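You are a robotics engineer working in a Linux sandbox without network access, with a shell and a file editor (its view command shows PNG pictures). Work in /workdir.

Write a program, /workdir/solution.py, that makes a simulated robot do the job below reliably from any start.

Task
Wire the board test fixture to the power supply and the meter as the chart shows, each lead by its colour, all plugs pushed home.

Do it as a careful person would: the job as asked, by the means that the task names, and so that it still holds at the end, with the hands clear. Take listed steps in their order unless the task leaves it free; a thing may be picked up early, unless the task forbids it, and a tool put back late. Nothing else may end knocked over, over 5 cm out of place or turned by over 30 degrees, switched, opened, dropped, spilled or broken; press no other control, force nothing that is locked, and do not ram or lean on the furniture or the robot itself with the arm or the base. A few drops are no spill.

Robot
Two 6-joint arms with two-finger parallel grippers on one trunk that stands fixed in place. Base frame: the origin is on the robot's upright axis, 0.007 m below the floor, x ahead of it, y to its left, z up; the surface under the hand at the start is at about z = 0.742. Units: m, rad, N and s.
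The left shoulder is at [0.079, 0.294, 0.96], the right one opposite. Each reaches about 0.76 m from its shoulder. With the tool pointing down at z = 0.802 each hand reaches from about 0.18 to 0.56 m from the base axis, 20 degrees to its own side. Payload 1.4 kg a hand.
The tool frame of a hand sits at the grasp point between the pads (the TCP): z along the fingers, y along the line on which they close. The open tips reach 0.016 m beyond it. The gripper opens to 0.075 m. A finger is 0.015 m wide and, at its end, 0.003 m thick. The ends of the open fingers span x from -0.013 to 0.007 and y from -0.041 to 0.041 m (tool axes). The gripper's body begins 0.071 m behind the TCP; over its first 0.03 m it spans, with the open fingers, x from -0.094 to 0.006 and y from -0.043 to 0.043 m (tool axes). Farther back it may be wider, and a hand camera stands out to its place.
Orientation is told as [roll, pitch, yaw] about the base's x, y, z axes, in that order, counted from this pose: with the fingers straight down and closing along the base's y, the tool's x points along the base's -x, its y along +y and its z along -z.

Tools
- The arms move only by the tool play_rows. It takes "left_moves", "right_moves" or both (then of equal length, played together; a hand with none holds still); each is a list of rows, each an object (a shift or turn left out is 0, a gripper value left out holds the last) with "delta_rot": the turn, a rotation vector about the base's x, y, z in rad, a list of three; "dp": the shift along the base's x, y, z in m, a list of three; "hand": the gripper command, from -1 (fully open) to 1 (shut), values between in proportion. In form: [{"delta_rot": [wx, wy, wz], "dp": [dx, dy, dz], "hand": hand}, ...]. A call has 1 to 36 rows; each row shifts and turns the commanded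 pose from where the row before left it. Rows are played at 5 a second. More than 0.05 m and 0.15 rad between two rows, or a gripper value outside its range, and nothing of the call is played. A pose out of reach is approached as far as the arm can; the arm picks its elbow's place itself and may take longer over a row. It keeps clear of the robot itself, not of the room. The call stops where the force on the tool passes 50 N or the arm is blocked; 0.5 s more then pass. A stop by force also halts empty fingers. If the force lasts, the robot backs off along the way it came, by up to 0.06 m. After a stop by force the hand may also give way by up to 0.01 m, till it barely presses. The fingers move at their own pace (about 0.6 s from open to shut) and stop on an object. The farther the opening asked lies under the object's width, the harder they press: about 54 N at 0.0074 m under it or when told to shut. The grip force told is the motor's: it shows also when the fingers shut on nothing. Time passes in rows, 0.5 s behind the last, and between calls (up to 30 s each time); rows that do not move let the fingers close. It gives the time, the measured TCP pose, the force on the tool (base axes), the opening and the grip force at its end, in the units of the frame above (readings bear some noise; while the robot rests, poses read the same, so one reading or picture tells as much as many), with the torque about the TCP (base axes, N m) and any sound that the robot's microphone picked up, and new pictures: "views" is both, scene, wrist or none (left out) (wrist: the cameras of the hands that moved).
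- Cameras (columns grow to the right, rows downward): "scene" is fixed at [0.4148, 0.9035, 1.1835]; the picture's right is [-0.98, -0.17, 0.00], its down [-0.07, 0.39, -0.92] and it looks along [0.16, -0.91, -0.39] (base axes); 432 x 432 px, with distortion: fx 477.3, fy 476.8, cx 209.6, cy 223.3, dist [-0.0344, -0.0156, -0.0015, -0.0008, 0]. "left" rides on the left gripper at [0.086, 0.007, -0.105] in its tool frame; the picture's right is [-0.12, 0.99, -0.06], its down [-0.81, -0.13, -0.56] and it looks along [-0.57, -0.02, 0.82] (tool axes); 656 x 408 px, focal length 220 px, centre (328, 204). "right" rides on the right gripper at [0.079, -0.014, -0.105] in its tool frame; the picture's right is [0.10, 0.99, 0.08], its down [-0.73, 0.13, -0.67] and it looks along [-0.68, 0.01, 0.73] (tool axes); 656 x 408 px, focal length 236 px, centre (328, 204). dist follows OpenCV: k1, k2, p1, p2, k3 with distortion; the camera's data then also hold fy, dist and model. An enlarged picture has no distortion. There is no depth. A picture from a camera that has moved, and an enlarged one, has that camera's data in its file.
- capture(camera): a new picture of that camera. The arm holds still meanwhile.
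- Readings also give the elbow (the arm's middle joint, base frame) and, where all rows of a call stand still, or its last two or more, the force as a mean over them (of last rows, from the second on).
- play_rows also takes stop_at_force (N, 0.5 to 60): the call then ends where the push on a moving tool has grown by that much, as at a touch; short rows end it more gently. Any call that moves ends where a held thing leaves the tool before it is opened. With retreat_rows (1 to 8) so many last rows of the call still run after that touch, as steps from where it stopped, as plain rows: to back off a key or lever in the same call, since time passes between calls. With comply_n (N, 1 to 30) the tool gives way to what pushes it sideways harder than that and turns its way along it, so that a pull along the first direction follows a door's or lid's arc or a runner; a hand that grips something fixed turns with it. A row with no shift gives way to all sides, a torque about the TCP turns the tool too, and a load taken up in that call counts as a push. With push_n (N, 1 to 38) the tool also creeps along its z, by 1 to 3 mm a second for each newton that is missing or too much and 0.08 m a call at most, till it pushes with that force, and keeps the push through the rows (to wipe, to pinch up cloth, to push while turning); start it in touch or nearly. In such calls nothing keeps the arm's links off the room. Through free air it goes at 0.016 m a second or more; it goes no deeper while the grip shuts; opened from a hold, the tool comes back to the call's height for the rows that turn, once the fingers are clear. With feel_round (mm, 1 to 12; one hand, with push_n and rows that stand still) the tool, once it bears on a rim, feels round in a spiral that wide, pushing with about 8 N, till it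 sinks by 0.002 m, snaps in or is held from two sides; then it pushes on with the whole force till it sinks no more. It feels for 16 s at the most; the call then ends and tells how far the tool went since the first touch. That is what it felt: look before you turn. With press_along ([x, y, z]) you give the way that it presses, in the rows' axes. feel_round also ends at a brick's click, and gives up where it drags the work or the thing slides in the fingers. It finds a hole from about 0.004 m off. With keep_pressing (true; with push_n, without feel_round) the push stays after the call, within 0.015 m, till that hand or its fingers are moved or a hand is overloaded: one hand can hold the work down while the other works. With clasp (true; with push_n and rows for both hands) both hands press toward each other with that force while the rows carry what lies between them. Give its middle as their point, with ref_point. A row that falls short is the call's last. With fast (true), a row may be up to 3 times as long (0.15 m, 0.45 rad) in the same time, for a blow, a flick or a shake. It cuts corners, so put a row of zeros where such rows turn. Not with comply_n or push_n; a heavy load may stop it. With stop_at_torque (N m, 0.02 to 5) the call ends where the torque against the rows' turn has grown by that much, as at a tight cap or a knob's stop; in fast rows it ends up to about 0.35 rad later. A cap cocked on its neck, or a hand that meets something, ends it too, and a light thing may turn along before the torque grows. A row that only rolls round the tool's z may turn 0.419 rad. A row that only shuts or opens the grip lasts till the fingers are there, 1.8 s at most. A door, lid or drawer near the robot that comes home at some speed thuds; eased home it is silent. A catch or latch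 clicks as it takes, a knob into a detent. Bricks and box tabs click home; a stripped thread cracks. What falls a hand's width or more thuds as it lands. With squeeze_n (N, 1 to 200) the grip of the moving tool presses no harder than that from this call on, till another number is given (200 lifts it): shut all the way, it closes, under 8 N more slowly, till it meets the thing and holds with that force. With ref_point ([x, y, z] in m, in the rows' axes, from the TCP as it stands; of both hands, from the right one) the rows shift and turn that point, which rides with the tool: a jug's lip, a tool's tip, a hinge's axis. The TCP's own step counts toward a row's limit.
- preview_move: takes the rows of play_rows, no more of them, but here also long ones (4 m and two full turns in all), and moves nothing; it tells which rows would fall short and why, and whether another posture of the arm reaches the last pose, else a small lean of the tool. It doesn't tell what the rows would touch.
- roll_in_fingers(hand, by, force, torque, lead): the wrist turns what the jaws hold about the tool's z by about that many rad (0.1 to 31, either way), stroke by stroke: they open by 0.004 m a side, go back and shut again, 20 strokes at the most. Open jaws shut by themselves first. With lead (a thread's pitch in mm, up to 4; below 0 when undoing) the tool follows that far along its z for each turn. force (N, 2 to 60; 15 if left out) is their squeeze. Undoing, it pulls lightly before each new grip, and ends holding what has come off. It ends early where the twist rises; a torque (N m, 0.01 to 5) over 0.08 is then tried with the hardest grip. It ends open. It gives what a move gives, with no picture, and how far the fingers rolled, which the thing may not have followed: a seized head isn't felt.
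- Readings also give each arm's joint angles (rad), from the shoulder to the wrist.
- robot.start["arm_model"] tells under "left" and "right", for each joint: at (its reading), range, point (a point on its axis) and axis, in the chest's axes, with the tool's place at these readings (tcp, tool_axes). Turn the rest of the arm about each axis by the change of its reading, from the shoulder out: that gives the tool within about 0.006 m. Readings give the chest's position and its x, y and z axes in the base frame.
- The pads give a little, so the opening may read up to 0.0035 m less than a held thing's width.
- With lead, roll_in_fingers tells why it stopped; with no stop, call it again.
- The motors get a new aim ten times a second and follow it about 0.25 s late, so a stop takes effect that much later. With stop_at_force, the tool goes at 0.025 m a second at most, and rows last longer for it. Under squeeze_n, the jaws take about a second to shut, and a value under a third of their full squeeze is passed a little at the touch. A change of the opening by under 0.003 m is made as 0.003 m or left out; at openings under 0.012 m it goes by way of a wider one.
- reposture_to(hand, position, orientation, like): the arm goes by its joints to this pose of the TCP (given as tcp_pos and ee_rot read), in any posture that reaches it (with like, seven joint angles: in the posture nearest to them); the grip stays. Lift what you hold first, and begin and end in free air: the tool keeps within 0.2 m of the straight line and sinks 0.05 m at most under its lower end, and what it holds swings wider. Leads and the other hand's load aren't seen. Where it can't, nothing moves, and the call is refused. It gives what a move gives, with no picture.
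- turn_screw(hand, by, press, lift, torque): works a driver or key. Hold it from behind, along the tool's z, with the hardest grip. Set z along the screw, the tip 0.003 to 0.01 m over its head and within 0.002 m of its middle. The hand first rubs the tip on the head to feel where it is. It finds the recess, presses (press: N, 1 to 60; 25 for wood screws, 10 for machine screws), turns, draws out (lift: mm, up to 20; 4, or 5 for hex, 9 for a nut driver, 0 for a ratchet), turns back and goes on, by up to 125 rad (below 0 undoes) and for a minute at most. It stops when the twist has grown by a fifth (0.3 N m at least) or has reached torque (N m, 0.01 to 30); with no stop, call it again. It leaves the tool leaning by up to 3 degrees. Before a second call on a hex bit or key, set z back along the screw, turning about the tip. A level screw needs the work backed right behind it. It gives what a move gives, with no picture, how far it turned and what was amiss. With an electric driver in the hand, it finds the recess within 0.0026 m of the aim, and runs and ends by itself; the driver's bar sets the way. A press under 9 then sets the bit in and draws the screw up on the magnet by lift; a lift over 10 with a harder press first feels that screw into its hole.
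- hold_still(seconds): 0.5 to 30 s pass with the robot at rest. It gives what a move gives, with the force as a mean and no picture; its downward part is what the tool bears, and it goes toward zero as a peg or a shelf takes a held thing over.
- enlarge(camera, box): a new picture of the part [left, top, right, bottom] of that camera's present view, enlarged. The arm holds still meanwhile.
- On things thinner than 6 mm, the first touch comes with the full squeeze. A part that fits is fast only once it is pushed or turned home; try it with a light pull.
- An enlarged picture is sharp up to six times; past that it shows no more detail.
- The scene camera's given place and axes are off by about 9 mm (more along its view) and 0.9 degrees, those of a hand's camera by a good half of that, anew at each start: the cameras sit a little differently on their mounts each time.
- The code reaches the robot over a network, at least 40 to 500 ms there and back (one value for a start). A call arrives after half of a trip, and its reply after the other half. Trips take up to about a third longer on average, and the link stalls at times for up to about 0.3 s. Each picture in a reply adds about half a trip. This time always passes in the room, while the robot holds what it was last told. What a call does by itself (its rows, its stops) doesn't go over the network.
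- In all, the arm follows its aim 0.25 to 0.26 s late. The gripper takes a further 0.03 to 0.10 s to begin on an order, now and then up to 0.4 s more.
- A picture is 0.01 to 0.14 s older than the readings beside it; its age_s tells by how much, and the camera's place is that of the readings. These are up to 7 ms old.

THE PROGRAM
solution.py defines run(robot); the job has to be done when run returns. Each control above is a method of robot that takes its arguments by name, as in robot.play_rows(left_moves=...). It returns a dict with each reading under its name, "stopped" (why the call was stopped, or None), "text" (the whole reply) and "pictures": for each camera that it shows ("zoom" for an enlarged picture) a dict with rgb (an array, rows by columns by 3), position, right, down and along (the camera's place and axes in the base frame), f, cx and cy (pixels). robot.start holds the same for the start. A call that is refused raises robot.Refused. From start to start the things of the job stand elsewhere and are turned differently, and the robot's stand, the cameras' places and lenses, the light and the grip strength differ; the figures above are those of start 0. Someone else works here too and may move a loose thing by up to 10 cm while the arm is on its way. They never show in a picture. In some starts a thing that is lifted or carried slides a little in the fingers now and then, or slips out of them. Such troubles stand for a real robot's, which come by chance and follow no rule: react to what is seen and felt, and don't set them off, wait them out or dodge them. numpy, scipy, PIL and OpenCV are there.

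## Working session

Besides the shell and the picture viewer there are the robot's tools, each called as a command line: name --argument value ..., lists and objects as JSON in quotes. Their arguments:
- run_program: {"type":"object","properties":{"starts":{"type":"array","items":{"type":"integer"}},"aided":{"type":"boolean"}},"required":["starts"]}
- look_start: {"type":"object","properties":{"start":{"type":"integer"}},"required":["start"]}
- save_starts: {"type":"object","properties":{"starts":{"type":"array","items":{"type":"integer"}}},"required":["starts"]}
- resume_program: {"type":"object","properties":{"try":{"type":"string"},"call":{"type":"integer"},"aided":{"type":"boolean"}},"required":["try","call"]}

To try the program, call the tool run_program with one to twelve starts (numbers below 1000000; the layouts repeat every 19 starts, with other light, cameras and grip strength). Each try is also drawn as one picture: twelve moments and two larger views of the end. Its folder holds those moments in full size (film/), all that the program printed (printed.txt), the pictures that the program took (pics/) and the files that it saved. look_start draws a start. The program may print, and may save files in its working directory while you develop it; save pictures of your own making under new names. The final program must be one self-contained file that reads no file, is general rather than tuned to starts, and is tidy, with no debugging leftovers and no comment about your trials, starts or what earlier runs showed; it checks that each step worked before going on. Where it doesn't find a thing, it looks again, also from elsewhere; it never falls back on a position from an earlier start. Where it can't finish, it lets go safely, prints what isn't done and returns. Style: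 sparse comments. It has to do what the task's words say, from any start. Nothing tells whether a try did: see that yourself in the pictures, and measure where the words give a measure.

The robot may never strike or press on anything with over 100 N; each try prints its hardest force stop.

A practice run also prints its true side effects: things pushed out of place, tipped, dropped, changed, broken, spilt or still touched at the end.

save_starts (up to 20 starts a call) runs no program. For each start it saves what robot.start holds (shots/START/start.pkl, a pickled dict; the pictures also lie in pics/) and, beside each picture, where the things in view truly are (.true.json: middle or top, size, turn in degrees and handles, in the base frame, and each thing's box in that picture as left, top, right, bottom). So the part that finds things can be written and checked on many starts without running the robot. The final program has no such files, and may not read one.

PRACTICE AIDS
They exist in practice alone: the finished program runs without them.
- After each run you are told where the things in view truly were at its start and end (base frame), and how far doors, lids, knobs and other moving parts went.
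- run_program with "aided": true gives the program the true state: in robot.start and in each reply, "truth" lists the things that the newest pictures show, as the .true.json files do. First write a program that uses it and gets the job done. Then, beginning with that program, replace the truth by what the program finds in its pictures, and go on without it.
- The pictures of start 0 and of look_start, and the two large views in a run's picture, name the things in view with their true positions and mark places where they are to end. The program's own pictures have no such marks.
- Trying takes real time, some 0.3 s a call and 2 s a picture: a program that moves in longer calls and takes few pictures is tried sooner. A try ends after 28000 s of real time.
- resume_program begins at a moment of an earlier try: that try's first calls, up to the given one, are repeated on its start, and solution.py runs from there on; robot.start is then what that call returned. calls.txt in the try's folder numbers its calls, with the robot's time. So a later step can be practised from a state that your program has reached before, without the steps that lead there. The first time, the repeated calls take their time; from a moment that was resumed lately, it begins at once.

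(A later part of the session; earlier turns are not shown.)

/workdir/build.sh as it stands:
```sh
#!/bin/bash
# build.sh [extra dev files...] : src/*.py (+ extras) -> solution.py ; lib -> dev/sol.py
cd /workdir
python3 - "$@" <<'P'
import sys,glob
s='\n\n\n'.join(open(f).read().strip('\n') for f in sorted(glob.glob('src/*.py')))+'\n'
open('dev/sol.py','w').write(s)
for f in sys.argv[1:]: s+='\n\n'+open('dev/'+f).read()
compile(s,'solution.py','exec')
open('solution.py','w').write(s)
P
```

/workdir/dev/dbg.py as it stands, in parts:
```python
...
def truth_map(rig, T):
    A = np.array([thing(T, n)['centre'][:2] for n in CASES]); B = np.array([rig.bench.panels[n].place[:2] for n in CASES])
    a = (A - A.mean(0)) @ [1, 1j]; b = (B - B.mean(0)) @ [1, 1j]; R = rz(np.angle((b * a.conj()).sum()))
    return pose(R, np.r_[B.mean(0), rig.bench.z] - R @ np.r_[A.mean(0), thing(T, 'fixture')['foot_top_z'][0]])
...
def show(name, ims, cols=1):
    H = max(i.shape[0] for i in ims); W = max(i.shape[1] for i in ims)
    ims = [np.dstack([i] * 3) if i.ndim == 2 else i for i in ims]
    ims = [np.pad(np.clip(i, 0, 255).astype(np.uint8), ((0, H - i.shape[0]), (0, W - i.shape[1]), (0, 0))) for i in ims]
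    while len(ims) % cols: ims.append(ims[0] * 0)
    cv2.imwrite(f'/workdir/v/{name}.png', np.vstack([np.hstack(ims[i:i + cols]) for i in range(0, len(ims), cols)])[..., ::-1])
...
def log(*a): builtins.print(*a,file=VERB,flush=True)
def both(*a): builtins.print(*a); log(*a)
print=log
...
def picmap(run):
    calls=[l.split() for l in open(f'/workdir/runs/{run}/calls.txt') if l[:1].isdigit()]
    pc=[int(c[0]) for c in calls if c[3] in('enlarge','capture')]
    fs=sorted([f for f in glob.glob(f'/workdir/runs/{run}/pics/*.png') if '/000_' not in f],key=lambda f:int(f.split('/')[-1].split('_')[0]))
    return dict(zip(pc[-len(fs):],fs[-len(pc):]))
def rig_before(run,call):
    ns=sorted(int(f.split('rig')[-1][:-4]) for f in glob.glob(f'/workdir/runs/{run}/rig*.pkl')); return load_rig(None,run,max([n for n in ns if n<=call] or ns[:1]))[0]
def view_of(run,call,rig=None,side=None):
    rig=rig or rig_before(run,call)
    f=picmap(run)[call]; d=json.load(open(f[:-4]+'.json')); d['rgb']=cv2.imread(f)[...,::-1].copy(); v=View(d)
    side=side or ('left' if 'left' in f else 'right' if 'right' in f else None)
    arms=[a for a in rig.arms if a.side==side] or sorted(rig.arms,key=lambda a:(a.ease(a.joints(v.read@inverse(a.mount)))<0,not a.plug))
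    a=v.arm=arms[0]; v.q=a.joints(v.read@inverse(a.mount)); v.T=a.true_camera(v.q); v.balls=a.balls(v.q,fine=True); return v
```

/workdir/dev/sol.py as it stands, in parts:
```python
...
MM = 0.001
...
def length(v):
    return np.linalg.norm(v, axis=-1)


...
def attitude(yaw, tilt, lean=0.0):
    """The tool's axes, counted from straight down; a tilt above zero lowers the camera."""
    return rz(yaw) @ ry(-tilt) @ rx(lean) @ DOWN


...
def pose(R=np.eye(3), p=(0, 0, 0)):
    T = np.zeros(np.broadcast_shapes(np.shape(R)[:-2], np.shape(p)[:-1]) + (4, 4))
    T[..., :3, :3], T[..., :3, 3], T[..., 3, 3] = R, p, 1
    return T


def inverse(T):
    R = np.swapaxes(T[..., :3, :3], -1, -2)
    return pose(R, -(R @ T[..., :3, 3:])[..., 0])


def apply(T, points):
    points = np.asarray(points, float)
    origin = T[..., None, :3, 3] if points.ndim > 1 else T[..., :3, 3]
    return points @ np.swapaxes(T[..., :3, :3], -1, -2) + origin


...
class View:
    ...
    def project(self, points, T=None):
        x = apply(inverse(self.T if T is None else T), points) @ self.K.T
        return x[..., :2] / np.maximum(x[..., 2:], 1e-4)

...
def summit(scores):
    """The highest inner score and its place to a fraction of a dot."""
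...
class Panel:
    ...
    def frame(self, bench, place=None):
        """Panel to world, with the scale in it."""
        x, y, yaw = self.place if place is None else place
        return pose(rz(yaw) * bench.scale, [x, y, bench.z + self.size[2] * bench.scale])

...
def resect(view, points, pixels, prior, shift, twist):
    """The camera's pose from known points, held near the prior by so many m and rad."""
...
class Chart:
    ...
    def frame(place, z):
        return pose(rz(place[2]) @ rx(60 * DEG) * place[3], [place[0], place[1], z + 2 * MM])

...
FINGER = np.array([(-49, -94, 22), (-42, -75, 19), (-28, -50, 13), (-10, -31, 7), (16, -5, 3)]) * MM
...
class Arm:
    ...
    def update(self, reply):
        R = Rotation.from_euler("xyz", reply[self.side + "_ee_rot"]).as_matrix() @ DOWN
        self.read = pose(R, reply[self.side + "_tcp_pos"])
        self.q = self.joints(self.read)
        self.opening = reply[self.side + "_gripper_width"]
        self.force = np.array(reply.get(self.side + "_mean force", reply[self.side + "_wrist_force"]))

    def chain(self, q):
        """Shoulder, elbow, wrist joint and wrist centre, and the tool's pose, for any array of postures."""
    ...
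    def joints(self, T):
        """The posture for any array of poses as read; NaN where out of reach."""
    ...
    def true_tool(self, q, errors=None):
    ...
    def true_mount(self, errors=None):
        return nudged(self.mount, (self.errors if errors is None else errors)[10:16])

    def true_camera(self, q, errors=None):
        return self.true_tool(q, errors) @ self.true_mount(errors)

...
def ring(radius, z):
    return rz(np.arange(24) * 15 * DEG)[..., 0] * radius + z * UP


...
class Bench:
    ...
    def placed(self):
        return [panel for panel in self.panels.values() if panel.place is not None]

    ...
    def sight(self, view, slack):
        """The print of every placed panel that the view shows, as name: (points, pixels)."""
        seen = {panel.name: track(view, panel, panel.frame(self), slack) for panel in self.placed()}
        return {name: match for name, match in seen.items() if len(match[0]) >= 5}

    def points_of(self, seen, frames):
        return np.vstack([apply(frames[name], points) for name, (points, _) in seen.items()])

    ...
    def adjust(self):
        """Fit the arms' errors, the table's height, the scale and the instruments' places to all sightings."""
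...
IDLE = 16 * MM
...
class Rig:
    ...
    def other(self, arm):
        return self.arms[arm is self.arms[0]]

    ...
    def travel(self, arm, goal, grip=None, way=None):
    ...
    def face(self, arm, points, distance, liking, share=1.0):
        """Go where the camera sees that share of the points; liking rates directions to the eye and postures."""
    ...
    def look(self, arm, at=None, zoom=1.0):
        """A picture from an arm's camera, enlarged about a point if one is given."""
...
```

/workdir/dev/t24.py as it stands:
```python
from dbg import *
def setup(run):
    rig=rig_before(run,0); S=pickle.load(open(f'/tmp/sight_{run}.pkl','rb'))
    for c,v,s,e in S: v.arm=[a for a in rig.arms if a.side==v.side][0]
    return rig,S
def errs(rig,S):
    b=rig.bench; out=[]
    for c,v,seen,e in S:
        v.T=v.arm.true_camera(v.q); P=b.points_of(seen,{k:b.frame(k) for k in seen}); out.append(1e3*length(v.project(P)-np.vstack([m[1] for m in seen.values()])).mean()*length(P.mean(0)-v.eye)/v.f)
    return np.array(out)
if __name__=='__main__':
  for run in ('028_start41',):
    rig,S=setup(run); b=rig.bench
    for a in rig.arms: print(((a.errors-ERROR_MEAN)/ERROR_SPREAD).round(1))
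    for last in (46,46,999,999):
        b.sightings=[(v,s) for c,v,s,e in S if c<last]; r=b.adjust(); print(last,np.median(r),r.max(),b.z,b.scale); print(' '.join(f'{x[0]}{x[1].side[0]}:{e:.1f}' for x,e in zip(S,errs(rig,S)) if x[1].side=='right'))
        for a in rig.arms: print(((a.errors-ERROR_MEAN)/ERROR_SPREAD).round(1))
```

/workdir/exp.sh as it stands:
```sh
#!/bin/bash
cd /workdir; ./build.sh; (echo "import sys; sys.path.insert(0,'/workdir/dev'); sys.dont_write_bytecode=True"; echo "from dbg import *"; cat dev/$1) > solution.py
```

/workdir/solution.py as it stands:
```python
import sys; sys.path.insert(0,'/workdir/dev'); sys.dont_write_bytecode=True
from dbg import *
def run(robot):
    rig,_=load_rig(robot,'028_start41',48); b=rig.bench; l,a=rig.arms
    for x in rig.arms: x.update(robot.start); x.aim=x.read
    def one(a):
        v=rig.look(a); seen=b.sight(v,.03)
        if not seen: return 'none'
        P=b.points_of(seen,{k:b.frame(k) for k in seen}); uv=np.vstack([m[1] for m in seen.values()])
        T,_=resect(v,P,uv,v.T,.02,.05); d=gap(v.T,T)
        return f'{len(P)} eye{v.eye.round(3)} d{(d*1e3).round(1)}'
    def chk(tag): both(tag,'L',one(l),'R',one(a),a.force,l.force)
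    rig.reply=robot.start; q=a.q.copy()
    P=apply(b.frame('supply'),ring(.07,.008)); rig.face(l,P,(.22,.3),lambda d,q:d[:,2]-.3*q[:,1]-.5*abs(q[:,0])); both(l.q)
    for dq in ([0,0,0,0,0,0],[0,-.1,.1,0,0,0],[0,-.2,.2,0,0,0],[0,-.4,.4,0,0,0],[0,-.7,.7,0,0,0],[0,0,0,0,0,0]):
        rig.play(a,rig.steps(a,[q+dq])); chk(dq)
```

resume_program --try "028_start41" --call 36

```text
start 41: the program ran to its end; ended at 117 s after 19 calls; force stops 0; side effects: none; picture: runs/030_start41/film.png
truly, at the start (base frame, m): red test lead middle [0.5, 0.349, 0.743]; red plug middle [0.377, 0.301, 0.746], turned 69.0 degrees; red plug middle [0.393, 0.342, 0.746], turned 69.0 degrees; black test lead middle [0.686, 0.318, 0.743]; black plug middle [0.527, 0.28, 0.746], turned 86.0 degrees; black plug middle [0.6, 0.338, 0.746], turned 113.0 degrees; white test lead middle [0.464, -0.246, 0.765]; white plug middle [0.371, -0.329, 0.745], turned 119.0 degrees; white plug middle [0.351, -0.29, 0.744], turned 119.0 degrees; yellow test lead middle [0.568, -0.317, 0.743]; yellow plug middle [0.499, -0.437, 0.746], turned 158.0 degrees; yellow plug middle [0.443, -0.361, 0.746], turned 127.0 degrees; bench power supply middle [0.543, 0.182, 0.767], turned -88.0 degrees; bench meter middle [0.537, -0.18, 0.763], turned -83.0 degrees; board test fixture middle [0.513, -0.011, 0.759], turned -97.0 degrees
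truly, at the end (base frame, m): red test lead middle [0.5, 0.349, 0.743]; red plug middle [0.377, 0.301, 0.746], turned 69.0 degrees; red plug middle [0.393, 0.342, 0.746], turned 69.0 degrees; black test lead middle [0.686, 0.318, 0.743]; black plug middle [0.527, 0.28, 0.746], turned 86.0 degrees; black plug middle [0.6, 0.338, 0.746], turned 113.0 degrees; white test lead middle [0.464, -0.246, 0.765]; white plug middle [0.371, -0.329, 0.745], turned 119.0 degrees; white plug middle [0.351, -0.29, 0.744], turned 119.0 degrees; yellow test lead middle [0.568, -0.317, 0.743]; yellow plug middle [0.499, -0.437, 0.746], turned 158.0 degrees; yellow plug middle [0.443, -0.361, 0.746], turned 127.0 degrees; board test fixture middle [0.513, -0.011, 0.759], turned -97.0 degrees; bench meter middle [0.537, -0.18, 0.763], turned -83.0 degrees; bench power supply middle [0.543, 0.182, 0.767], turned -88.0 degrees; wiring chart middle [0.742, 0.052, 0.87], turned -89.0 degrees
[-0.01    0.271   1.6432  0.949   1.3262  1.8985]
[0, 0, 0, 0, 0, 0] L 17 eye[0.462 0.176 1.091] d[-1.2 -1.1 -0.1  3.3 -2.6 -2.2] R 39 eye[ 0.47  -0.146  0.972] d[-3.6  4.5  0.6  0.7  6.4  9.9] [-2.85 -0.32  0.06] [-0.31 -0.11  1.07]
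[0, -0.1, 0.1, 0, 0, 0] L 17 eye[0.462 0.176 1.091] d[-1.2 -1.1 -0.1  3.4 -2.7 -2.2] R 37 eye[ 0.459 -0.146  0.984] d[-1.3  3.1 -0.   0.5  5.5  7.6] [ 4.6  1.  -0.9] [-0.7 -0.2  1.3]
[0, -0.2, 0.2, 0, 0, 0] L 17 eye[0.462 0.176 1.091] d[-1.1 -1.  -0.1  3.2 -2.6 -2.2] R 40 eye[ 0.443 -0.147  1.008] d[ 1.3  1.5  0.2 -0.3  2.3  3.9] [ 7.5  1.  -0.1] [-0.2 -0.6  0.4]
[0, -0.4, 0.4, 0, 0, 0] L 17 eye[0.462 0.176 1.091] d[-1.1 -1.  -0.1  3.2 -2.5 -2.2] R 34 eye[ 0.409 -0.151  1.049] d[ 2.9 -0.3  0.9 -0.1  1.7  0.8] [6.5 0.1 0.1] [0.7 0.  0.8]
[0, -0.7, 0.7, 0, 0, 0] L 17 eye[0.462 0.176 1.091] d[-1.  -1.1 -0.1  3.3 -2.6 -2.2] R 23 eye[ 0.347 -0.16   1.092] d[ 3.4 -0.6  0.7  0.3  4.1  1.5] [4.6 0.6 0.3] [-0.1  0.4  1.4]
[0, 0, 0, 0, 0, 0] L 17 eye[0.462 0.176 1.091] d[-1.2 -1.1 -0.1  3.  -2.6 -2.2] R 38 eye[ 0.472 -0.15   0.971] d[-4.1  4.5  0.6  0.9  5.9 10.5] [-8.7 -0.2 -0.3] [-1.4 -0.6  1.7]
```

```bash
cd /workdir/dev && cat > t26.py <<'E'
from t24 import *
rig,S=setup('028_start41'); b=rig.bench
bad={38,42,36,441,385,430,392}
b.sightings=[(v,s) for c,v,s,e in S if c not in bad]; b.adjust(); b.adjust()
for a in rig.arms: print((a.errors*1e3).round(1))
T=[dict(name='supply',centre=[.543,.182]),dict(name='fixture',centre=[.513,-.011],foot_top_z=[.741]),dict(name='meter',centre=[.537,-.18])]
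W=truth_map(rig,T); print(gap(pose(),W),b.z,[p.place for p in b.placed()])
rows=[]
for (c,v,seen,e),E in zip(S,errs(rig,S)):
    if v.side!='right': continue
    a=v.arm; d=gap(a.chain(v.q)[1],inverse(W)@a.true_tool(v.q))
    P=b.points_of(seen,{k:b.frame(k) for k in seen}); uv=np.vstack([m[1] for m in seen.values()])
    if len(P)<10: continue
    dq=least_squares(lambda d:np.r_[(v.project(P,a.true_camera(v.q+d))-uv).ravel()/.2,d/.02],np.zeros(6)).x
    d2=gap(a.chain(v.q)[1],inverse(W)@a.true_tool(v.q+dq))
    rows.append((E,f'{c:4} e{E:4.1f} q{v.q.round(2)} model {(d*1e3).round(0)} {length(d[:3])*1e3:.1f} seen {(d2*1e3).round(0)} {length(d2[:3])*1e3:.1f} dq{np.int32(dq*1e3)}'))
for r in sorted(rows): print(r[1])
E
python3 t26.py
```

```text
[ -2.   -2.9  -5.7  41.6 -18.6 -21.2   0.8   0.4   7.5  13.2  -4.   -0.7   4.6 -16.1  14.    0.7   6.8   2.2  -0.1  -0.4 -12.2   0.8]
[ -4.8  -5.    1.   74.  -14.   20.2   1.1  -0.3   7.8  13.   -4.5   1.9   3.7  -3.6 -10.    0.2  13.2  -2.1  -3.3  -8.5 -14.4  -0.7]
[-0.0049  0.0026  0.0016  0.      0.     -0.0043] 0.7426211325994141 [array([ 0.5392,  0.1829, -1.5481]), array([ 0.5075, -0.0106, -1.7042]), array([ 0.5316, -0.1805, -1.4475])]
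  34 e 0.5 q[-0.2   0.21  2.45 -0.32  1.1   1.86] model [  7.  -0. -12.  31.  73.  -6.] 13.7 seen [  7.  -0. -13.  32.  71.  -6.] 14.6 dq[ 1  3  2 -8  0  2]
   8 e 0.6 q[0.61 0.13 1.67 1.21 1.62 0.4 ] model [  0. -11.  -3. -39.  58. -20.] 11.1 seen [ -0. -10.  -3. -41.  56. -23.] 10.3 dq[ 4 -1 -1  2  3  6]
 419 e 1.0 q[-0.17  0.64  1.1   0.87  1.    1.57] model [  4.   0.  -8.  25.  79. -12.] 8.6 seen [  4.   1.  -8.  24.  78. -10.] 8.9 dq[ 1  0  0 -1  0  0]
 407 e 1.3 q[0.06 0.67 0.94 1.14 0.96 1.22] model [  3.  -2.  -6.   1.  83. -14.] 7.0 seen [  2.  -2.  -5.   2.  80. -12.] 5.5 dq[ 0 -2  0  0 -1  0]
 121 e 1.3 q[0.26 0.76 0.86 1.22 1.18 1.46] model [  2.  -5.  -7. -17.  79. -17.] 9.4 seen [  2.  -5.  -9. -18.  81. -15.] 9.8 dq[ 2  3 -1  0  0  0]
 437 e 1.5 q[0.07 0.82 0.91 1.02 0.85 1.39] model [  5.  -3.  -7.  -2.  86. -13.] 8.7 seen [  4.  -3.  -7.  -3.  87. -13.] 8.8 dq[ 0 -4 10 -4  1  0]
  40 e 1.6 q[ 1.05  1.06  0.91  0.93  2.44 -0.95] model [ 10. -14. -12. -58.  40. -11.] 21.1 seen [ 11. -15. -12. -61.  35. -13.] 21.8 dq[0 1 0 0 5 0]
 404 e 1.6 q[0.21 0.63 1.05 1.09 0.97 1.43] model [  3.  -4.  -7. -14.  83. -14.] 9.1 seen [  4.  -4.  -8. -19.  83. -17.] 9.7 dq[ 1  2 -6  3  5  1]
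 152 e 1.7 q[0.61 0.91 0.76 1.19 1.77 0.69] model [  1. -12.  -8. -39.  64. -17.] 14.4 seen [  1. -11.  -8. -35.  72. -11.] 13.7 dq[ -2  15 -29  17  -9  -7]
  30 e 2.1 q[ 0.7   0.35  2.32 -0.44  2.11 -1.87] model [ 10.  -8. -18. -39.  59.  -1.] 22.1 seen [ 10. -10. -17. -38.  57.  -4.] 22.4 dq[-2 -2  2 -3  0  0]
 148 e 2.1 q[ 0.97  0.35  2.41 -0.6   1.97 -1.6 ] model [ 11. -11. -21. -60.  50.  -0.] 26.0 seen [ 10. -10. -21. -58.  51.   2.] 25.3 dq[3 1 0 0 0 1]
 155 e 2.4 q[0.6  0.87 0.88 1.13 1.75 0.69] model [  1. -12.  -8. -39.  64. -18.] 14.1 seen [  1. -11.  -9. -38.  74. -12.] 13.6 dq[  0  18 -30  19  -7  -5]
 377 e 2.5 q[0.07 0.8  0.93 1.01 1.   0.99] model [  2.  -3.  -6.   1.  84. -14.] 7.0 seen [  1.  -1.  -5.   2.  82. -10.] 5.4 dq[ 3 -4  5 -2 -1  0]
  50 e 2.6 q[-0.12  0.71  1.29  1.4   1.26  0.36] model [  4.   1.   5.   7.  68. -23.] 6.4 seen [  3.  -1.   5.   5.  67. -26.] 6.0 dq[-3 -2  5 -3  2  0]
  44 e 2.7 q[0.76 0.45 1.69 0.35 2.17 1.85] model [  6. -11. -17. -42.  56.  -5.] 21.3 seen [  8. -12. -17. -44.  54.  -6.] 22.5 dq[-3  2 -1 -3  1 -4]
  32 e 2.7 q[ 0.36  0.64  1.44  0.54  0.8  -1.86] model [  2.  -9. -14. -30.  84. -10.] 16.4 seen [  1.  -7. -13. -30.  86.  -5.] 15.2 dq[ 3  0 -2  5  0 -2]
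 447 e 3.5 q[0.04 0.83 0.91 0.98 1.17 1.22] model [  2.  -2.  -7.   6.  81. -15.] 7.7 seen [  0.   0.  -7.   6.  81. -10.] 7.1 dq[ 5 -4  7 -3  0  0]
   4 e 4.7 q[-0.01 -0.11  1.91  1.18  1.6   0.19] model [ -2.   1.  -2.   9.  60. -20.] 2.3 seen [ -3.   1.  -2.  12.  64. -17.] 3.3 dq[ 0  0  1  3 -2 -1]
  42 e 5.5 q[ 0.36  0.97  0.8   1.26  1.63 -1.43] model [ -1.  -9.  -6. -22.  69. -21.] 10.4 seen [ -5.  -6.  -6. -28.  76. -14.] 9.8 dq[ 9 -8 17  0  1  1]
 392 e 5.6 q[0.01 0.85 0.87 1.11 1.29 1.35] model [  1.  -2.  -6.   8.  77. -17.] 6.4 seen [ -1.   2.  -7.   7.  81. -10.] 7.5 dq[ 7 -4 11 -3  0  0]
 430 e 5.9 q[-0.03  0.87  0.9   1.04  1.02  1.27] model [  3.  -2.  -5.   9.  82. -15.] 6.4 seen [ 1.  2. -5.  8. 86. -8.] 5.9 dq[ 8 -6 10  0  0  0]
 385 e12.0 q[0.01 0.9  0.83 0.92 1.11 0.83] model [  1.  -2.  -7.   8.  83. -13.] 7.5 seen [-2.  5. -8.  9. 90. -3.] 9.3 dq[12 -7 13  0  0  2]
  38 e12.3 q[0.33 1.05 0.63 1.41 2.09 1.69] model [  1.  -7.  -6. -15.  61. -19.] 9.2 seen [ -7.  -2.  -8. -17.  74. -11.] 10.4 dq[ 14 -20  46 -10  -3   6]
 441 e13.7 q[-0.08  0.91  0.79  1.02  0.91  1.16] model [  4.  -1.  -6.  14.  84. -13.] 7.0 seen [-0.  7. -6. 13. 94. -0.] 9.5 dq[ 15 -10  18   0   2   3]
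  36 e17.8 q[0.14 1.13 0.77 1.03 0.7  0.71] model [  5.  -5.  -3. -12.  87. -13.] 7.9 seen [ -5.   3.  -3. -10.  93.  -0.] 6.3 dq[ 17 -44  88 -43  -2   7]
```

```bash
cd /workdir && ls runs/030_start41/film runs/030_start41/pics && python3 -c "
import cv2,glob,numpy as np
f=sorted(glob.glob('runs/030_start41/film/*.png')); a=cv2.resize(cv2.imread(f[-1]),(816,816),interpolation=cv2.INTER_CUBIC)
p=sorted(glob.glob('runs/030_start41/pics/*.png'))[-2:]
cv2.imwrite('v/a.png',np.hstack([a,np.vstack([cv2.imread(x) for x in p])]))"
```

```text
runs/030_start41/film:
00_92s.png
01_92s.png
02_100s.png
03_100s.png
04_100s.png
05_107s.png
06_107s.png
07_112s.png
08_112s.png
09_112s.png
10_117s.png
11_117s.png

runs/030_start41/pics:
049_right.json
049_right.png
053_left.json
053_left.png
054_right.json
054_right.png
056_left.json
056_left.png
057_right.json
057_right.png
060_left.json
060_left.png
061_right.json
061_right.png
063_left.json
063_left.png
064_right.json
064_right.png
067_left.json
067_left.png
068_right.json
068_right.png
070_left.json
070_left.png
071_right.json
071_right.png
```

View /workdir/v/a.png

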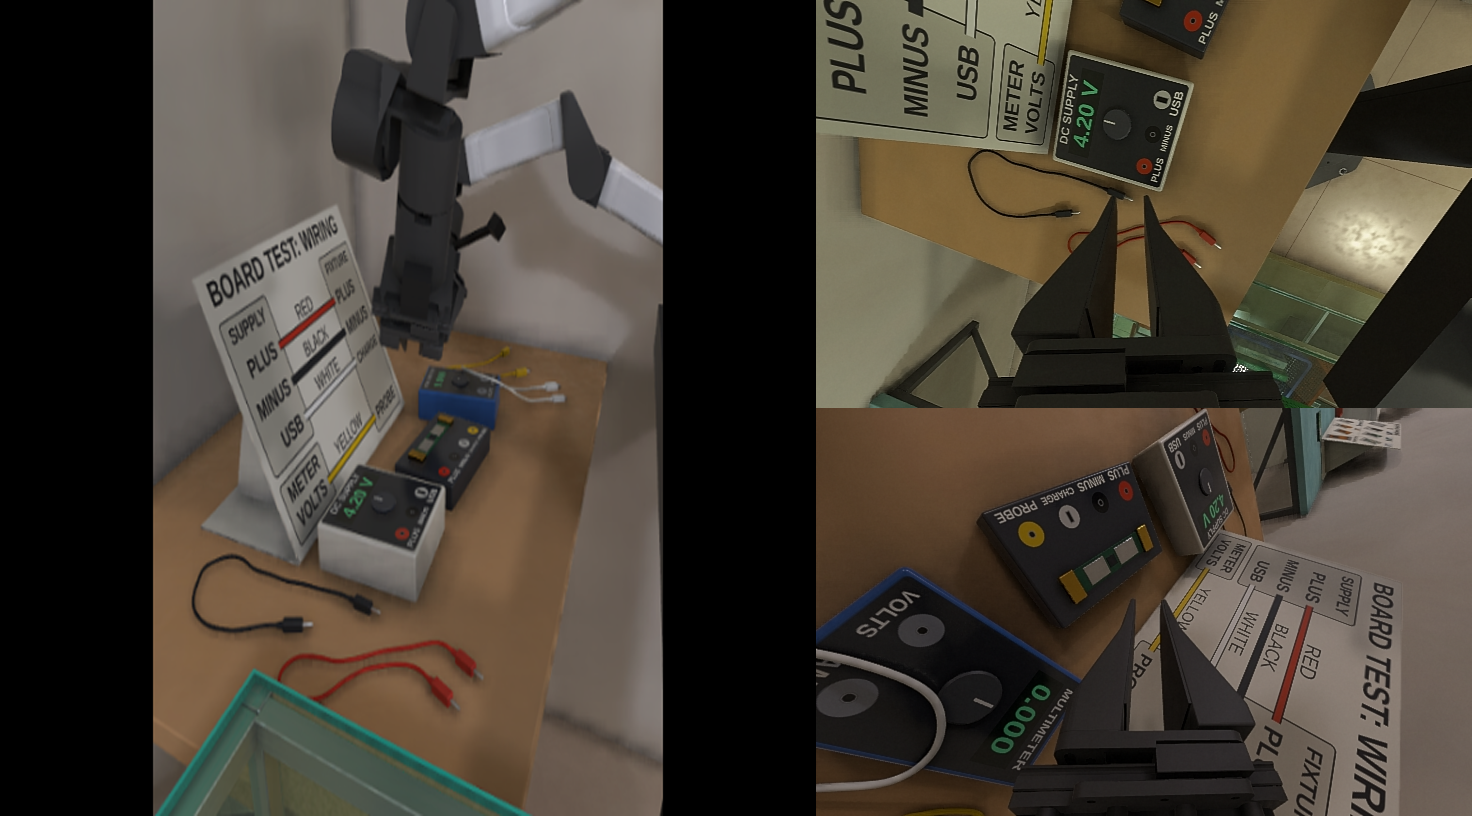

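```bash
cd /workdir && cat > dev/e12.py <<'E'
def run(robot):
    run='028_start41' if robot.start['t']<100 and abs(robot.start['right_joint angles'][0]-.135)<.02 else '025_start23'
    rig=rig_before(run,0); rig.robot=Spy(robot); b=rig.bench
    for x in rig.arms: x.update(robot.start); x.aim=x.read
    rig.reply=robot.start
    def R(q): return .02+.264*np.sin(q[...,1])+.25227*np.sin(q[...,1]+q[...,2]-.2403)
    for a in rig.arms[::-1]:
        rig.travel(rig.other(a),rig.other(a).joints(pose(attitude(0,0),rig.other(a).shoulder+[.22,0,0])))
        for q0 in (-.15,.2,.55,.9):
            for r in (.42,.46,.49,.52):
                p=min(b.placed(),key=lambda p:length(p.place[:2]-a.shoulder[:2]-rz(a.sign*q0)[:2,0]*.42))
                if not rig.face(a,apply(p.frame(b),ring(.05,.008)),(.19,.32),lambda d,q:d[:,2]-10*abs(q[:,0]-q0)-80*abs(R(q)-r),.9): continue
                v=rig.look(a); seen=b.sight(v,.03)
                if not seen: continue
                P=b.points_of(seen,{k:b.frame(k) for k in seen}); uv=np.vstack([m[1] for m in seen.values()])
                T,_=resect(v,P,uv,v.T,.02,.05); d=gap(a.true_tool(v.q),T@inverse(a.true_mount()))
                both(a.side[0],len(P),v.q.round(2),round(R(v.q),3),np.int32(np.round(d*1e3)))
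E
./exp.sh e12.py; ls runs/025_start23/rig*
```

```text
runs/025_start23/rig100.pkl
runs/025_start23/rig217.pkl
runs/025_start23/rig229.pkl
runs/025_start23/rig251.pkl
runs/025_start23/rig264.pkl
runs/025_start23/rig287.pkl
runs/025_start23/rig299.pkl
runs/025_start23/rig312.pkl
runs/025_start23/rig337.pkl
runs/025_start23/rig341.pkl
runs/025_start23/rig345.pkl
runs/025_start23/rig349.pkl
runs/025_start23/rig353.pkl
runs/025_start23/rig357.pkl
runs/025_start23/rig361.pkl
runs/025_start23/rig365.pkl
runs/025_start23/rig370.pkl
runs/025_start23/rig382.pkl
runs/025_start23/rig395.pkl
runs/025_start23/rig427.pkl
runs/025_start23/rig445.pkl
runs/025_start23/rig45.pkl
runs/025_start23/rig458.pkl
runs/025_start23/rig487.pkl
runs/025_start23/rig57.pkl
runs/025_start23/rig70.pkl
runs/025_start23/rig74.pkl
runs/025_start23/rig87.pkl
```

resume_program --try "028_start41" --call 36

```text
start 41: the program ran to its end; ended at 220 s after 66 calls; force stops 0; side effects: none; picture: runs/031_start41/film.png
truly, at the start (base frame, m): red test lead middle [0.5, 0.349, 0.743]; red plug middle [0.377, 0.301, 0.746], turned 69.0 degrees; red plug middle [0.393, 0.342, 0.746], turned 69.0 degrees; black test lead middle [0.686, 0.318, 0.743]; black plug middle [0.527, 0.28, 0.746], turned 86.0 degrees; black plug middle [0.6, 0.338, 0.746], turned 113.0 degrees; white test lead middle [0.464, -0.246, 0.765]; white plug middle [0.371, -0.329, 0.745], turned 119.0 degrees; white plug middle [0.351, -0.29, 0.744], turned 119.0 degrees; yellow test lead middle [0.568, -0.317, 0.743]; yellow plug middle [0.499, -0.437, 0.746], turned 158.0 degrees; yellow plug middle [0.443, -0.361, 0.746], turned 127.0 degrees; bench power supply middle [0.543, 0.182, 0.767],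 turned -88.0 degrees; bench meter middle [0.537, -0.18, 0.763], turned -83.0 degrees; board test fixture middle [0.513, -0.011, 0.759], turned -97.0 degrees
truly, at the end (base frame, m): red test lead middle [0.5, 0.349, 0.743]; red plug middle [0.377, 0.301, 0.746], turned 69.0 degrees; red plug middle [0.393, 0.342, 0.746], turned 69.0 degrees; black test lead middle [0.686, 0.318, 0.743]; black plug middle [0.527, 0.28, 0.746], turned 86.0 degrees; black plug middle [0.6, 0.338, 0.746], turned 113.0 degrees; white test lead middle [0.464, -0.246, 0.765]; white plug middle [0.371, -0.329, 0.745], turned 119.0 degrees; white plug middle [0.351, -0.29, 0.744], turned 119.0 degrees; yellow test lead middle [0.568, -0.317, 0.743]; yellow plug middle [0.499, -0.437, 0.746], turned 158.0 degrees; yellow plug middle [0.443, -0.361, 0.746], turned 127.0 degrees; bench meter middle [0.537, -0.18, 0.763], turned -83.0 degrees; board test fixture middle [0.513, -0.011, 0.759], turned -97.0 degrees; wiring chart middle [0.742, 0.052, 0.87], turned -89.0 degrees; bench power supply middle [0.543, 0.182, 0.767], turned -88.0 degrees
r 18 [-0.14  0.66  1.46  0.72  1.05  1.85] 0.422 [ 3 -2 -1 -1  5  1]
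r 12 [-0.16  0.8   1.16  1.16  1.07  0.88] 0.459 [  3  -1   1  -4 -10  -3]
r 13 [-0.17  0.96  0.95  1.23  1.13  1.29] 0.487 [ 2  1  1 -8 -8  3]
r 12 [-0.11  1.11  0.82  1.24  1.    1.51] 0.507 [-1  2 -1 -2 -1  7]
r 24 [ 0.2   0.62  1.16  1.16  1.13 -0.27] 0.425 [ 3 -2  1 -2  2 -6]
r 26 [ 0.21  0.79  1.01  0.99  1.79 -0.27] 0.46 [ 2 -2  1  2 -1 -4]
r 9 [0.2  0.96 0.84 1.09 1.45 0.84] 0.489 [ 0  3  1 -2  2  5]
r 11 [0.21 0.98 0.73 1.3  1.65 1.73] 0.49 [-2  2  0  2  1  7]
r 22 [ 0.53  0.61  1.17  1.25  1.17 -1.07] 0.424 [ 2 -2  2 -5 -1 -4]
r 17 [ 0.37  0.79  0.99  1.05  1.01 -0.94] 0.459 [ 1  0  3 -3  2  4]
r 18 [0.37 0.96 0.82 1.41 1.61 0.57] 0.488 [ 2  2  1  3 -8  3]
r 28 [ 0.38  1.12  0.65  1.09  1.28 -0.25] 0.509 [-8  7  0  0  9 10]
r 35 [0.95 0.61 1.29 0.96 2.24 0.95] 0.423 [ 4  0  1 -1 -4 -4]
r 16 [1.09 0.9  1.27 1.25 2.59 1.31] 0.463 [  6   2   1   9 -13   1]
r 25 [ 1.07  1.1   0.96  1.26  2.2  -0.54] 0.5 [  2   4   0   8 -10   2]
r 20 [0.99 1.28 0.64 1.04 2.6  0.73] 0.523 [ 3  4  2  2 -4  5]
l 17 [-0.13  0.65  1.48  0.69  0.95  1.23] 0.419 [ 0  0  0  0 -3 -3]
l 23 [-0.15  0.76  1.07  1.3   0.94  0.99] 0.454 [ 0 -1  1  0 -2 -2]
l 14 [-0.15  0.93  0.89  1.27  1.22  0.74] 0.484 [ 0  3  0 -1  1  5]
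l 15 [-0.25  1.21  0.79  1.21  0.83  0.16] 0.515 [ 0  0  0  2 -2 -1]
l 29 [ 0.2   0.6   1.12  1.11  1.6  -0.86] 0.421 [1 1 0 0 1 5]
l 17 [ 0.21  0.75  1.09  0.91  1.44 -1.56] 0.452 [ 1  2  0  2 -1  5]
l 17 [0.2  0.96 0.72 1.39 1.84 0.28] 0.486 [ 0 -1  0 -1  0 -2]
l 22 [ 0.2   0.96  0.86  1.32  1.3  -1.08] 0.489 [ 0  0 -1  1  1  2]
l 23 [0.48 0.6  1.28 1.16 1.47 1.94] 0.42 [ 1  1  0 -2  2  2]
l 10 [0.35 0.82 1.21 0.91 1.34 1.89] 0.459 [ 3 -2 -1  5 30 -1]
l 32 [0.36 0.96 0.84 1.05 0.91 0.75] 0.488 [ 1  1  0 -1  0  3]
l 22 [0.37 1.06 0.8  1.31 1.42 1.08] 0.502 [1 1 0 0 0 3]
l 31 [ 0.96  0.61  1.44  0.87  2.1  -1.55] 0.416 [ 0  0 -1  0  0  3]
l 23 [ 1.09  0.74  1.17  1.28  2.08 -0.92] 0.449 [ 0 -1  0  0 -3  2]
l 16 [ 1.07  1.05  1.11  0.77  2.25 -0.5 ] 0.486 [-2 -2  0  2  1 -3]
l 10 [0.98 1.19 0.79 0.75 2.59 1.16] 0.514 [ 0 -3 -1  5  8 -1]
```

```bash
cd /workdir/dev && cat t22.py; ls -la /tmp/two.pkl; sed -n 1,3p ../runs/028_start41/calls.txt; sed -n 48,110p ../runs/028_start41/calls.txt | cut -c1-70 | awk '{printf "%s | ", $0} END {print ""}' | tr -s ' '
```

```text
from dbg import *
import sol
C=[]
for run in ('025_start23','025_start5','028_start41','028_start20'):
    sc=rig_of(run).bench.scale
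    for f in sorted(glob.glob(f'/workdir/runs/{run}/fit*.pkl')):
        name,c,s,vs,T0,T,q=pickle.load(open(f,'rb')); pl=Plug(c,s,sc)
        if len(vs)==2 and q[0]>.55:
            for v in vs: unstrip(v)
            C.append((run,f[-7:-4],pl,vs,T,vs[0].side!=vs[1].side))
pickle.dump(C,open('/tmp/two.pkl','wb'))
for held in (True,False):
  out=[]
  for run,n,pl,vs,T,h in C:
    if h!=held: continue
    v=vs[-1]; T1,q=pl.fit([v],T,spreads(2.5,4)); ray=unit(T[:3,3]-v.eye); d=apply(T1,MIDDLE)-apply(T,MIDDLE)
    out.append(f'{pl.colour[0]}{pl.kind[0]}{d@ray*1e3*.14/length(T[:3,3]-v.eye):+.1f}/{(np.arccos(T1[:3,2]@ray)-np.arccos(T[:3,2]@ray))/DEG:+.0f}')
  print(held,' '.join(out))
-rw-r--r-- 1 agent agent 706224828 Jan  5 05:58 /tmp/two.pkl
1 2.1 s play_rows
2 2.5 s capture
3 7.2 s play_rows
48 127.2 s enlarge | 49 150.2 s play_rows | 50 150.6 s enlarge | 51 153.3 s enlarge | 52 156.5 s play_rows | 53 156.9 s enlarge | 54 164.6 s play_rows | 55 168.1 s play_rows | 56 168.4 s enlarge | 57 171.7 s play_rows | 58 172.1 s enlarge | 59 175.0 s play_rows | 60 176.7 s play_rows | 61 178.3 s play_rows | 62 180.6 s play_rows | 63 181.0 s enlarge | 64 184.0 s play_rows | 65 186.1 s play_rows | 66 191.2 s play_rows | 67 191.6 s enlarge | 68 195.7 s play_rows | 69 196.0 s enlarge | 70 199.9 s play_rows | 71 200.3 s enlarge | 72 203.0 s play_rows | 73 204.7 s play_rows | 74 206.4 s play_rows | 75 208.9 s play_rows | 76 209.3 s enlarge | 77 214.2 s play_rows | 78 214.6 s enlarge | 79 215.2 s enlarge | 80 216.8 s play_rows | 81 217.2 s enlarge | 82 218.2 s enlarge | 83 219.8 s play_rows | 84 220.2 s enlarge | 85 220.8 s enlarge | 86 225.6 s play_rows | 87 227.5 s play_rows | 88 227.9 s enlarge | 89 228.4 s enlarge | 90 231.2 s play_rows | 91 231.6 s enlarge | 92 234.0 s play_rows | 93 236.1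 s play_rows | 94 238.3 s play_rows | 95 240.5 s play_rows | 96 242.6 s play_rows | 97 244.7 s play_rows | 98 246.6 s play_rows | 99 248.4 s play_rows | 100 250.5 s play_rows | 101 252.4 s play_rows | 102 254.3 s play_rows | 103 256.2 s play_rows | 104 258.1 s play_rows | 105 260.0 s play_rows | 106 262.6 s play_rows | 107 264.3 s play_rows | 108 267.4 s play_rows | 109 273.9 s play_rows | 110 274.3 s enlarge | 
```

```bash
cd /workdir && grep -v "^saved" runs/028_start41/log.txt | sed -n 1,75p | cut -c1-140
```

```text
@48 t127 w>fCHARGE
  0 best white d [ 0.7 -0.  -1.1] [-1.2 -0.2 -0.2] q [0.95 0.91 0.87]
  1 best white d [ 0.2 -1.6 -0.1] [-0.1  2.2  3.5] q [0.83 0.79 0.73]
  2 best white d [-0.9 -3.  -0.7] [ 0.1 -0.3 -0.8] q [0.93 0.45 0.83]
  3 best white d [-0.6 -0.8  1.1] [ 0.2  1.4 -0.8] q [0.89 0.41 0.81]
    grip 11.4
  4 best white d [-3.  -1.   0.7] [ 1.4 -1.4 -0. ] q [0.68 0.39 0.84]
 @63 right front a104 r-0 p[-4.6 -1.  17.8] w 0.0114 cover 2.9
  5 best white d [-0.4  0.1 -0.4] [ 0.1 -0.2  0. ] q [0.66 0.57 0.87]
  6 best white d [ 2.  -1.8 -1.6] [ 1.1 -1.3 -1.4] q [0.58 0.67 0.3 ]
  7 best white d [ 2.6 -4.6  6. ] [ 3.4 -0.5 -0.5] q [0.52 0.6  0.25]
  8 best white d [ 1.4 -3.3  1.2] [-1.   0.1  7.3] q [0.77 0.44 0.2 ]
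  9 best white d [ 0.5 -2.4 -0.3] [-0.8  0.2  1.1] q [0.75 0.42 0.4 ]
    take 6.6
  10 best white d [ 1.1 -4.2 -2.5] [-3.5 -0.6  1.2] q [0.78 0.01 0.57]
 @76 left rear a26 r-89 p[ 5.4 -1.1 34.5] w 0.0066 cover 17.2
  11 best white d [-0.1  3.2 -3.1] [ 1.3  0.7 -2. ] q [0.89 0.32 0.46]
  12 best white d [-0.3 -2.6 -3.1] [-3.3  1.2  0.1] q [0.51 0.23 0.62]
  13 best white d [-0.5  0.1  0.5] [-1.1  1.2  0.2] q [0.46 0.19 0.62]
  14 best white d [ 0.1 -2.7 -3.7] [-2.   0.4  0.1] q [0.52 0.22 0.62]
  15 best white d [ 0.2  1.8 -1.4] [ 1.5  0.1 -0.7] q [0.68 0.09 0.66]
    socket [1.6 2. ] right 3.5
    socket [1.3 0.3] left 5.1
  16 best white d [-0.1  0.4 -0.5] [ 0.6 -1.7 -0.5] q [0.48 0.25 0.51]
    socket [2.4 1. ] left 4.9
  17 best white d [-0.1 -0.  -0. ] [ 0.1 -0.5  0. ] q [0.74 0.06 0.78]
    hover [ 2.4 -2.3 -4.2] [-0.0005  0.0019 -0.0017]
    7 [-3.3  5.3  7.2] [0.2 1.1 9.6]
    12 [-2.9  6.4  8.6] [ 1.1 -2.7 15.2]
    17 [-3.8  8.8 10.5] [-1.6  1.7 17.8]
    21 [-4.5 10.6 12.3] [-0.5 -0.6 20.2]
    25 [-4.3 12.5 14.3] [ 1.7 -0.2 24.7]
    30 [-5.9 15.2 20.3] [ 1.5 -0.2 28.5]
    35 [-5.7 16.2 21.9] [ 2.5 -2.7 33.3]
    39 [-5.5 17.2 22.9] [ 5.  -5.  37.2]
@108 t267 w>fCHARGE
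    socket [ 0.3 -4.5] right 4.0
  18 examine white d [ 0.  -0.  -5.7] [0.1 0.2 4.6] q [0.07 0.08 0.63]
    socket [-4.6 -5.4] right 3.9
  19 examine white d [-0.   0.1 -1.7] [ 0.2 -0.   1.7] q [0.08 0.01 0.  ]
    socket [-0.2 -0.8] left 3.2
  20 examine white d [ 0.1  0.2 -5.7] [ 0.3 -0.3 -1. ] q [0.04 0.01 0.74]
    socket [-1.4 -6.8] right 3.7
  21 examine white d [-0.  -0.  -5.5] [ 0.2  0.  -0.2] q [0.03 0.   0.81]
    socket [-5.4 -4.4] right 4.3
  22 examine white d [ 0.   0.1 -2.8] [-0.1 -0.2 -1.4] q [0.17 0.   0.  ]
  23 best white d [ 0.3 -1.7  2.3] [ 5.2 -7.7 -0.5] q [0.95 0.92 0.89]
  24 best white d [-0.9 -0.3 -0.5] [ 0.1  1.4 -0.5] q [0.94 0.83 0.82]
  25 best white d [-0.2 -1.3  3.8] [-0.3 -0.3 -0.3] q [0.95 0.82 0.78]
  26 best white d [-1.2 -0.8 -1. ] [-0.  -0.5  0.3] q [0.95 0.86 0.74]
    grip 11.4
  27 best white d [-2.9  0.2  0.1] [-0.4  0.4 -0.2] q [0.93 0.85 0.87]
 @136 left front a-75 r180 p[-0.8 -0.2 16.7] w 0.0114 cover 8.8
  28 best white d [ 0.2 -0.4 -0.4] [ 0.4 -0.1  0.2] q [0.9  0.73 0.85]
  29 best white d [ 0.3 -0.3  0.3] [0.7 0.8 0.5] q [0.87 0.73 0.  ]
  30 best white d [-0.4  0.2  0.4] [-0.2 -0.1 -0.7] q [0.87 0.75 0.49]
    take 6.9
  31 best white d [ 1.1  0.5 -0. ] [-1.4 -0.8  0.2] q [0.7  0.02 0.69]
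 @148 right rear a15 r-90 p[ 5.5 -1.1 30. ] w 0.0066 cover 13.4
  32 best white d [-0.3 -2.3 -4.8] [0.3 1.4 0.3] q [0.82 0.75 0.62]
  33 best white d [0.4 1.2 0.2] [-0.4 -0.  -0.1] q [0.78 0.76 0.8 ]
    socket [ 3.7 -6.1] left 3.0
    socket [ 0.5 -0. ] right 4.0
  34 best white d [-0.1  2.2 -2.5] [ 1.7 -1.9  0. ] q [0.86 0.07 0.82]
    socket [ 1.1 -0.3] right 4.0
  35 best white d [-0.1  0.   0. ] [-0.1 -0.2  0.1] q [0.78 0.05 0.63]
    hover [ 0.4 -0.  -2. ] [0. 0. 0.]
    7 [-1.2  1.3  2.1] [2.4 3.1 6.2]
    12 [-0.   1.9  4. ] [-1.  -1.1  9.9]
    17 [-0.1  2.8  6.9] [ 1.   1.  14.9]
   # 167 ['heard: snap']
    21 [ 0.8  3.7 11.6] [-0.8 -1.2 18.1]
@170 t402 w>sUSB
  36 best white d [ 2.4 -2.3  6.5] [ 6.4 -9.7  2.9] q [0.57 0.75 0.45]
  37 best white d [ 0.3 -0.   6.7] [-1.2  7.3 -2. ] q [0.95 0.6  0.74]
```

```bash
cd /workdir/dev && cat > t27.py <<'E'
from dbg import *
TIP=np.array([(x,y,z) for z,back,t in FINGER[-3:] for x in (back,6*MM) for y in (0,t)])
def tips(arm,views,ims=None):
    lens,mount=arm.lens,arm.true_mount()
    image=np.log(np.percentile([v.grey for v in views],75,axis=0)+40).astype(np.float32)
    expected=lens.project(np.array([6,0,16])*MM,mount)
    x,y=np.int32(expected)-[28,10]
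    model=np.ones((32*8,56*8),np.float32)
    for side in (-1,1):
        uv=lens.project((TIP+[0,IDLE/2,0])*[1,side,1],mount)
        cv2.fillConvexPoly(model,cv2.convexHull(np.int32(np.round((uv-[x,y]+.5)*8-.5))),0)
    model=cv2.resize(model,(56,32),interpolation=cv2.INTER_AREA)
    area=image[y-12:y+44,x-12:x+68]
    s,at=summit(cv2.matchTemplate(area,model,cv2.TM_CCOEFF_NORMED))
    if ims is not None:
        a=cv2.resize(cv2.getRectSubPix(np.exp(image)-40,(56,32),(float(x+at[0]-12+27.5),float(y+at[1]-12+15.5))),None,fx=5,fy=5,interpolation=cv2.INTER_CUBIC)
        m=cv2.resize(model,None,fx=5,fy=5)>.5; a=np.dstack([a]*3)*1.5; a[cv2.Canny(np.uint8(m)*255,50,100)>0]=(0,255,0); ims.append(a)
    return s,at-12
if __name__=='__main__':
  ims=[]
  for run in ['025_start23','025_start5','028_start41','028_start20','021_start21','021_start22','021_start25','021_start30','021_start33','021_start36']:
    try: rig=rig_before(run,0)
    except Exception as e: print(run,e); continue
    pm=picmap(run)
    for arm in rig.arms:
        vs=[view_of(run,c,rig,arm.side) for c,f in pm.items() if c<47 and arm.side in f]
        s,d=tips(arm,vs,ims); print(run,arm.side,len(vs),round(s,2),(d*.15/arm.lens.f*1e3).round(1))
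  show('a',ims[:12],4)
E
python3 t27.py
```

```text
025_start23 left 10 0.95 [0.6 2.1]
025_start23 right 10 0.92 [-0.1  1.5]
025_start5 left 10 0.95 [0.1 1.5]
025_start5 right 10 0.91 [-0.1  1.9]
028_start41 left 10 0.95 [-0.2  0.7]
028_start41 right 10 0.94 [-1.2 -1.2]
028_start20 left 10 0.93 [0.2 1. ]
028_start20 right 10 0.94 [-0.8  1.4]
021_start21 left 11 0.66 [ 2.9 -0.2]
021_start21 right 10 0.69 [-1.6  0.2]
021_start22 left 11 0.5 [-0.2 -4.6]
021_start22 right 10 0.68 [ 0.2 -4.3]
021_start25 left 10 0.61 [2.6 1.1]
021_start25 right 10 0.7 [-1.2  0.2]
021_start30 left 11 0.63 [-0.5 -1.7]
021_start30 right 10 0.69 [-0.4 -1.4]
021_start33 left 10 0.69 [2.4 0.3]
021_start33 right 11 0.72 [-0.2 -1. ]
021_start36 left 11 0.65 [ 1.1 -2.2]
021_start36 right 10 0.61 [-1.3 -2.2]
```

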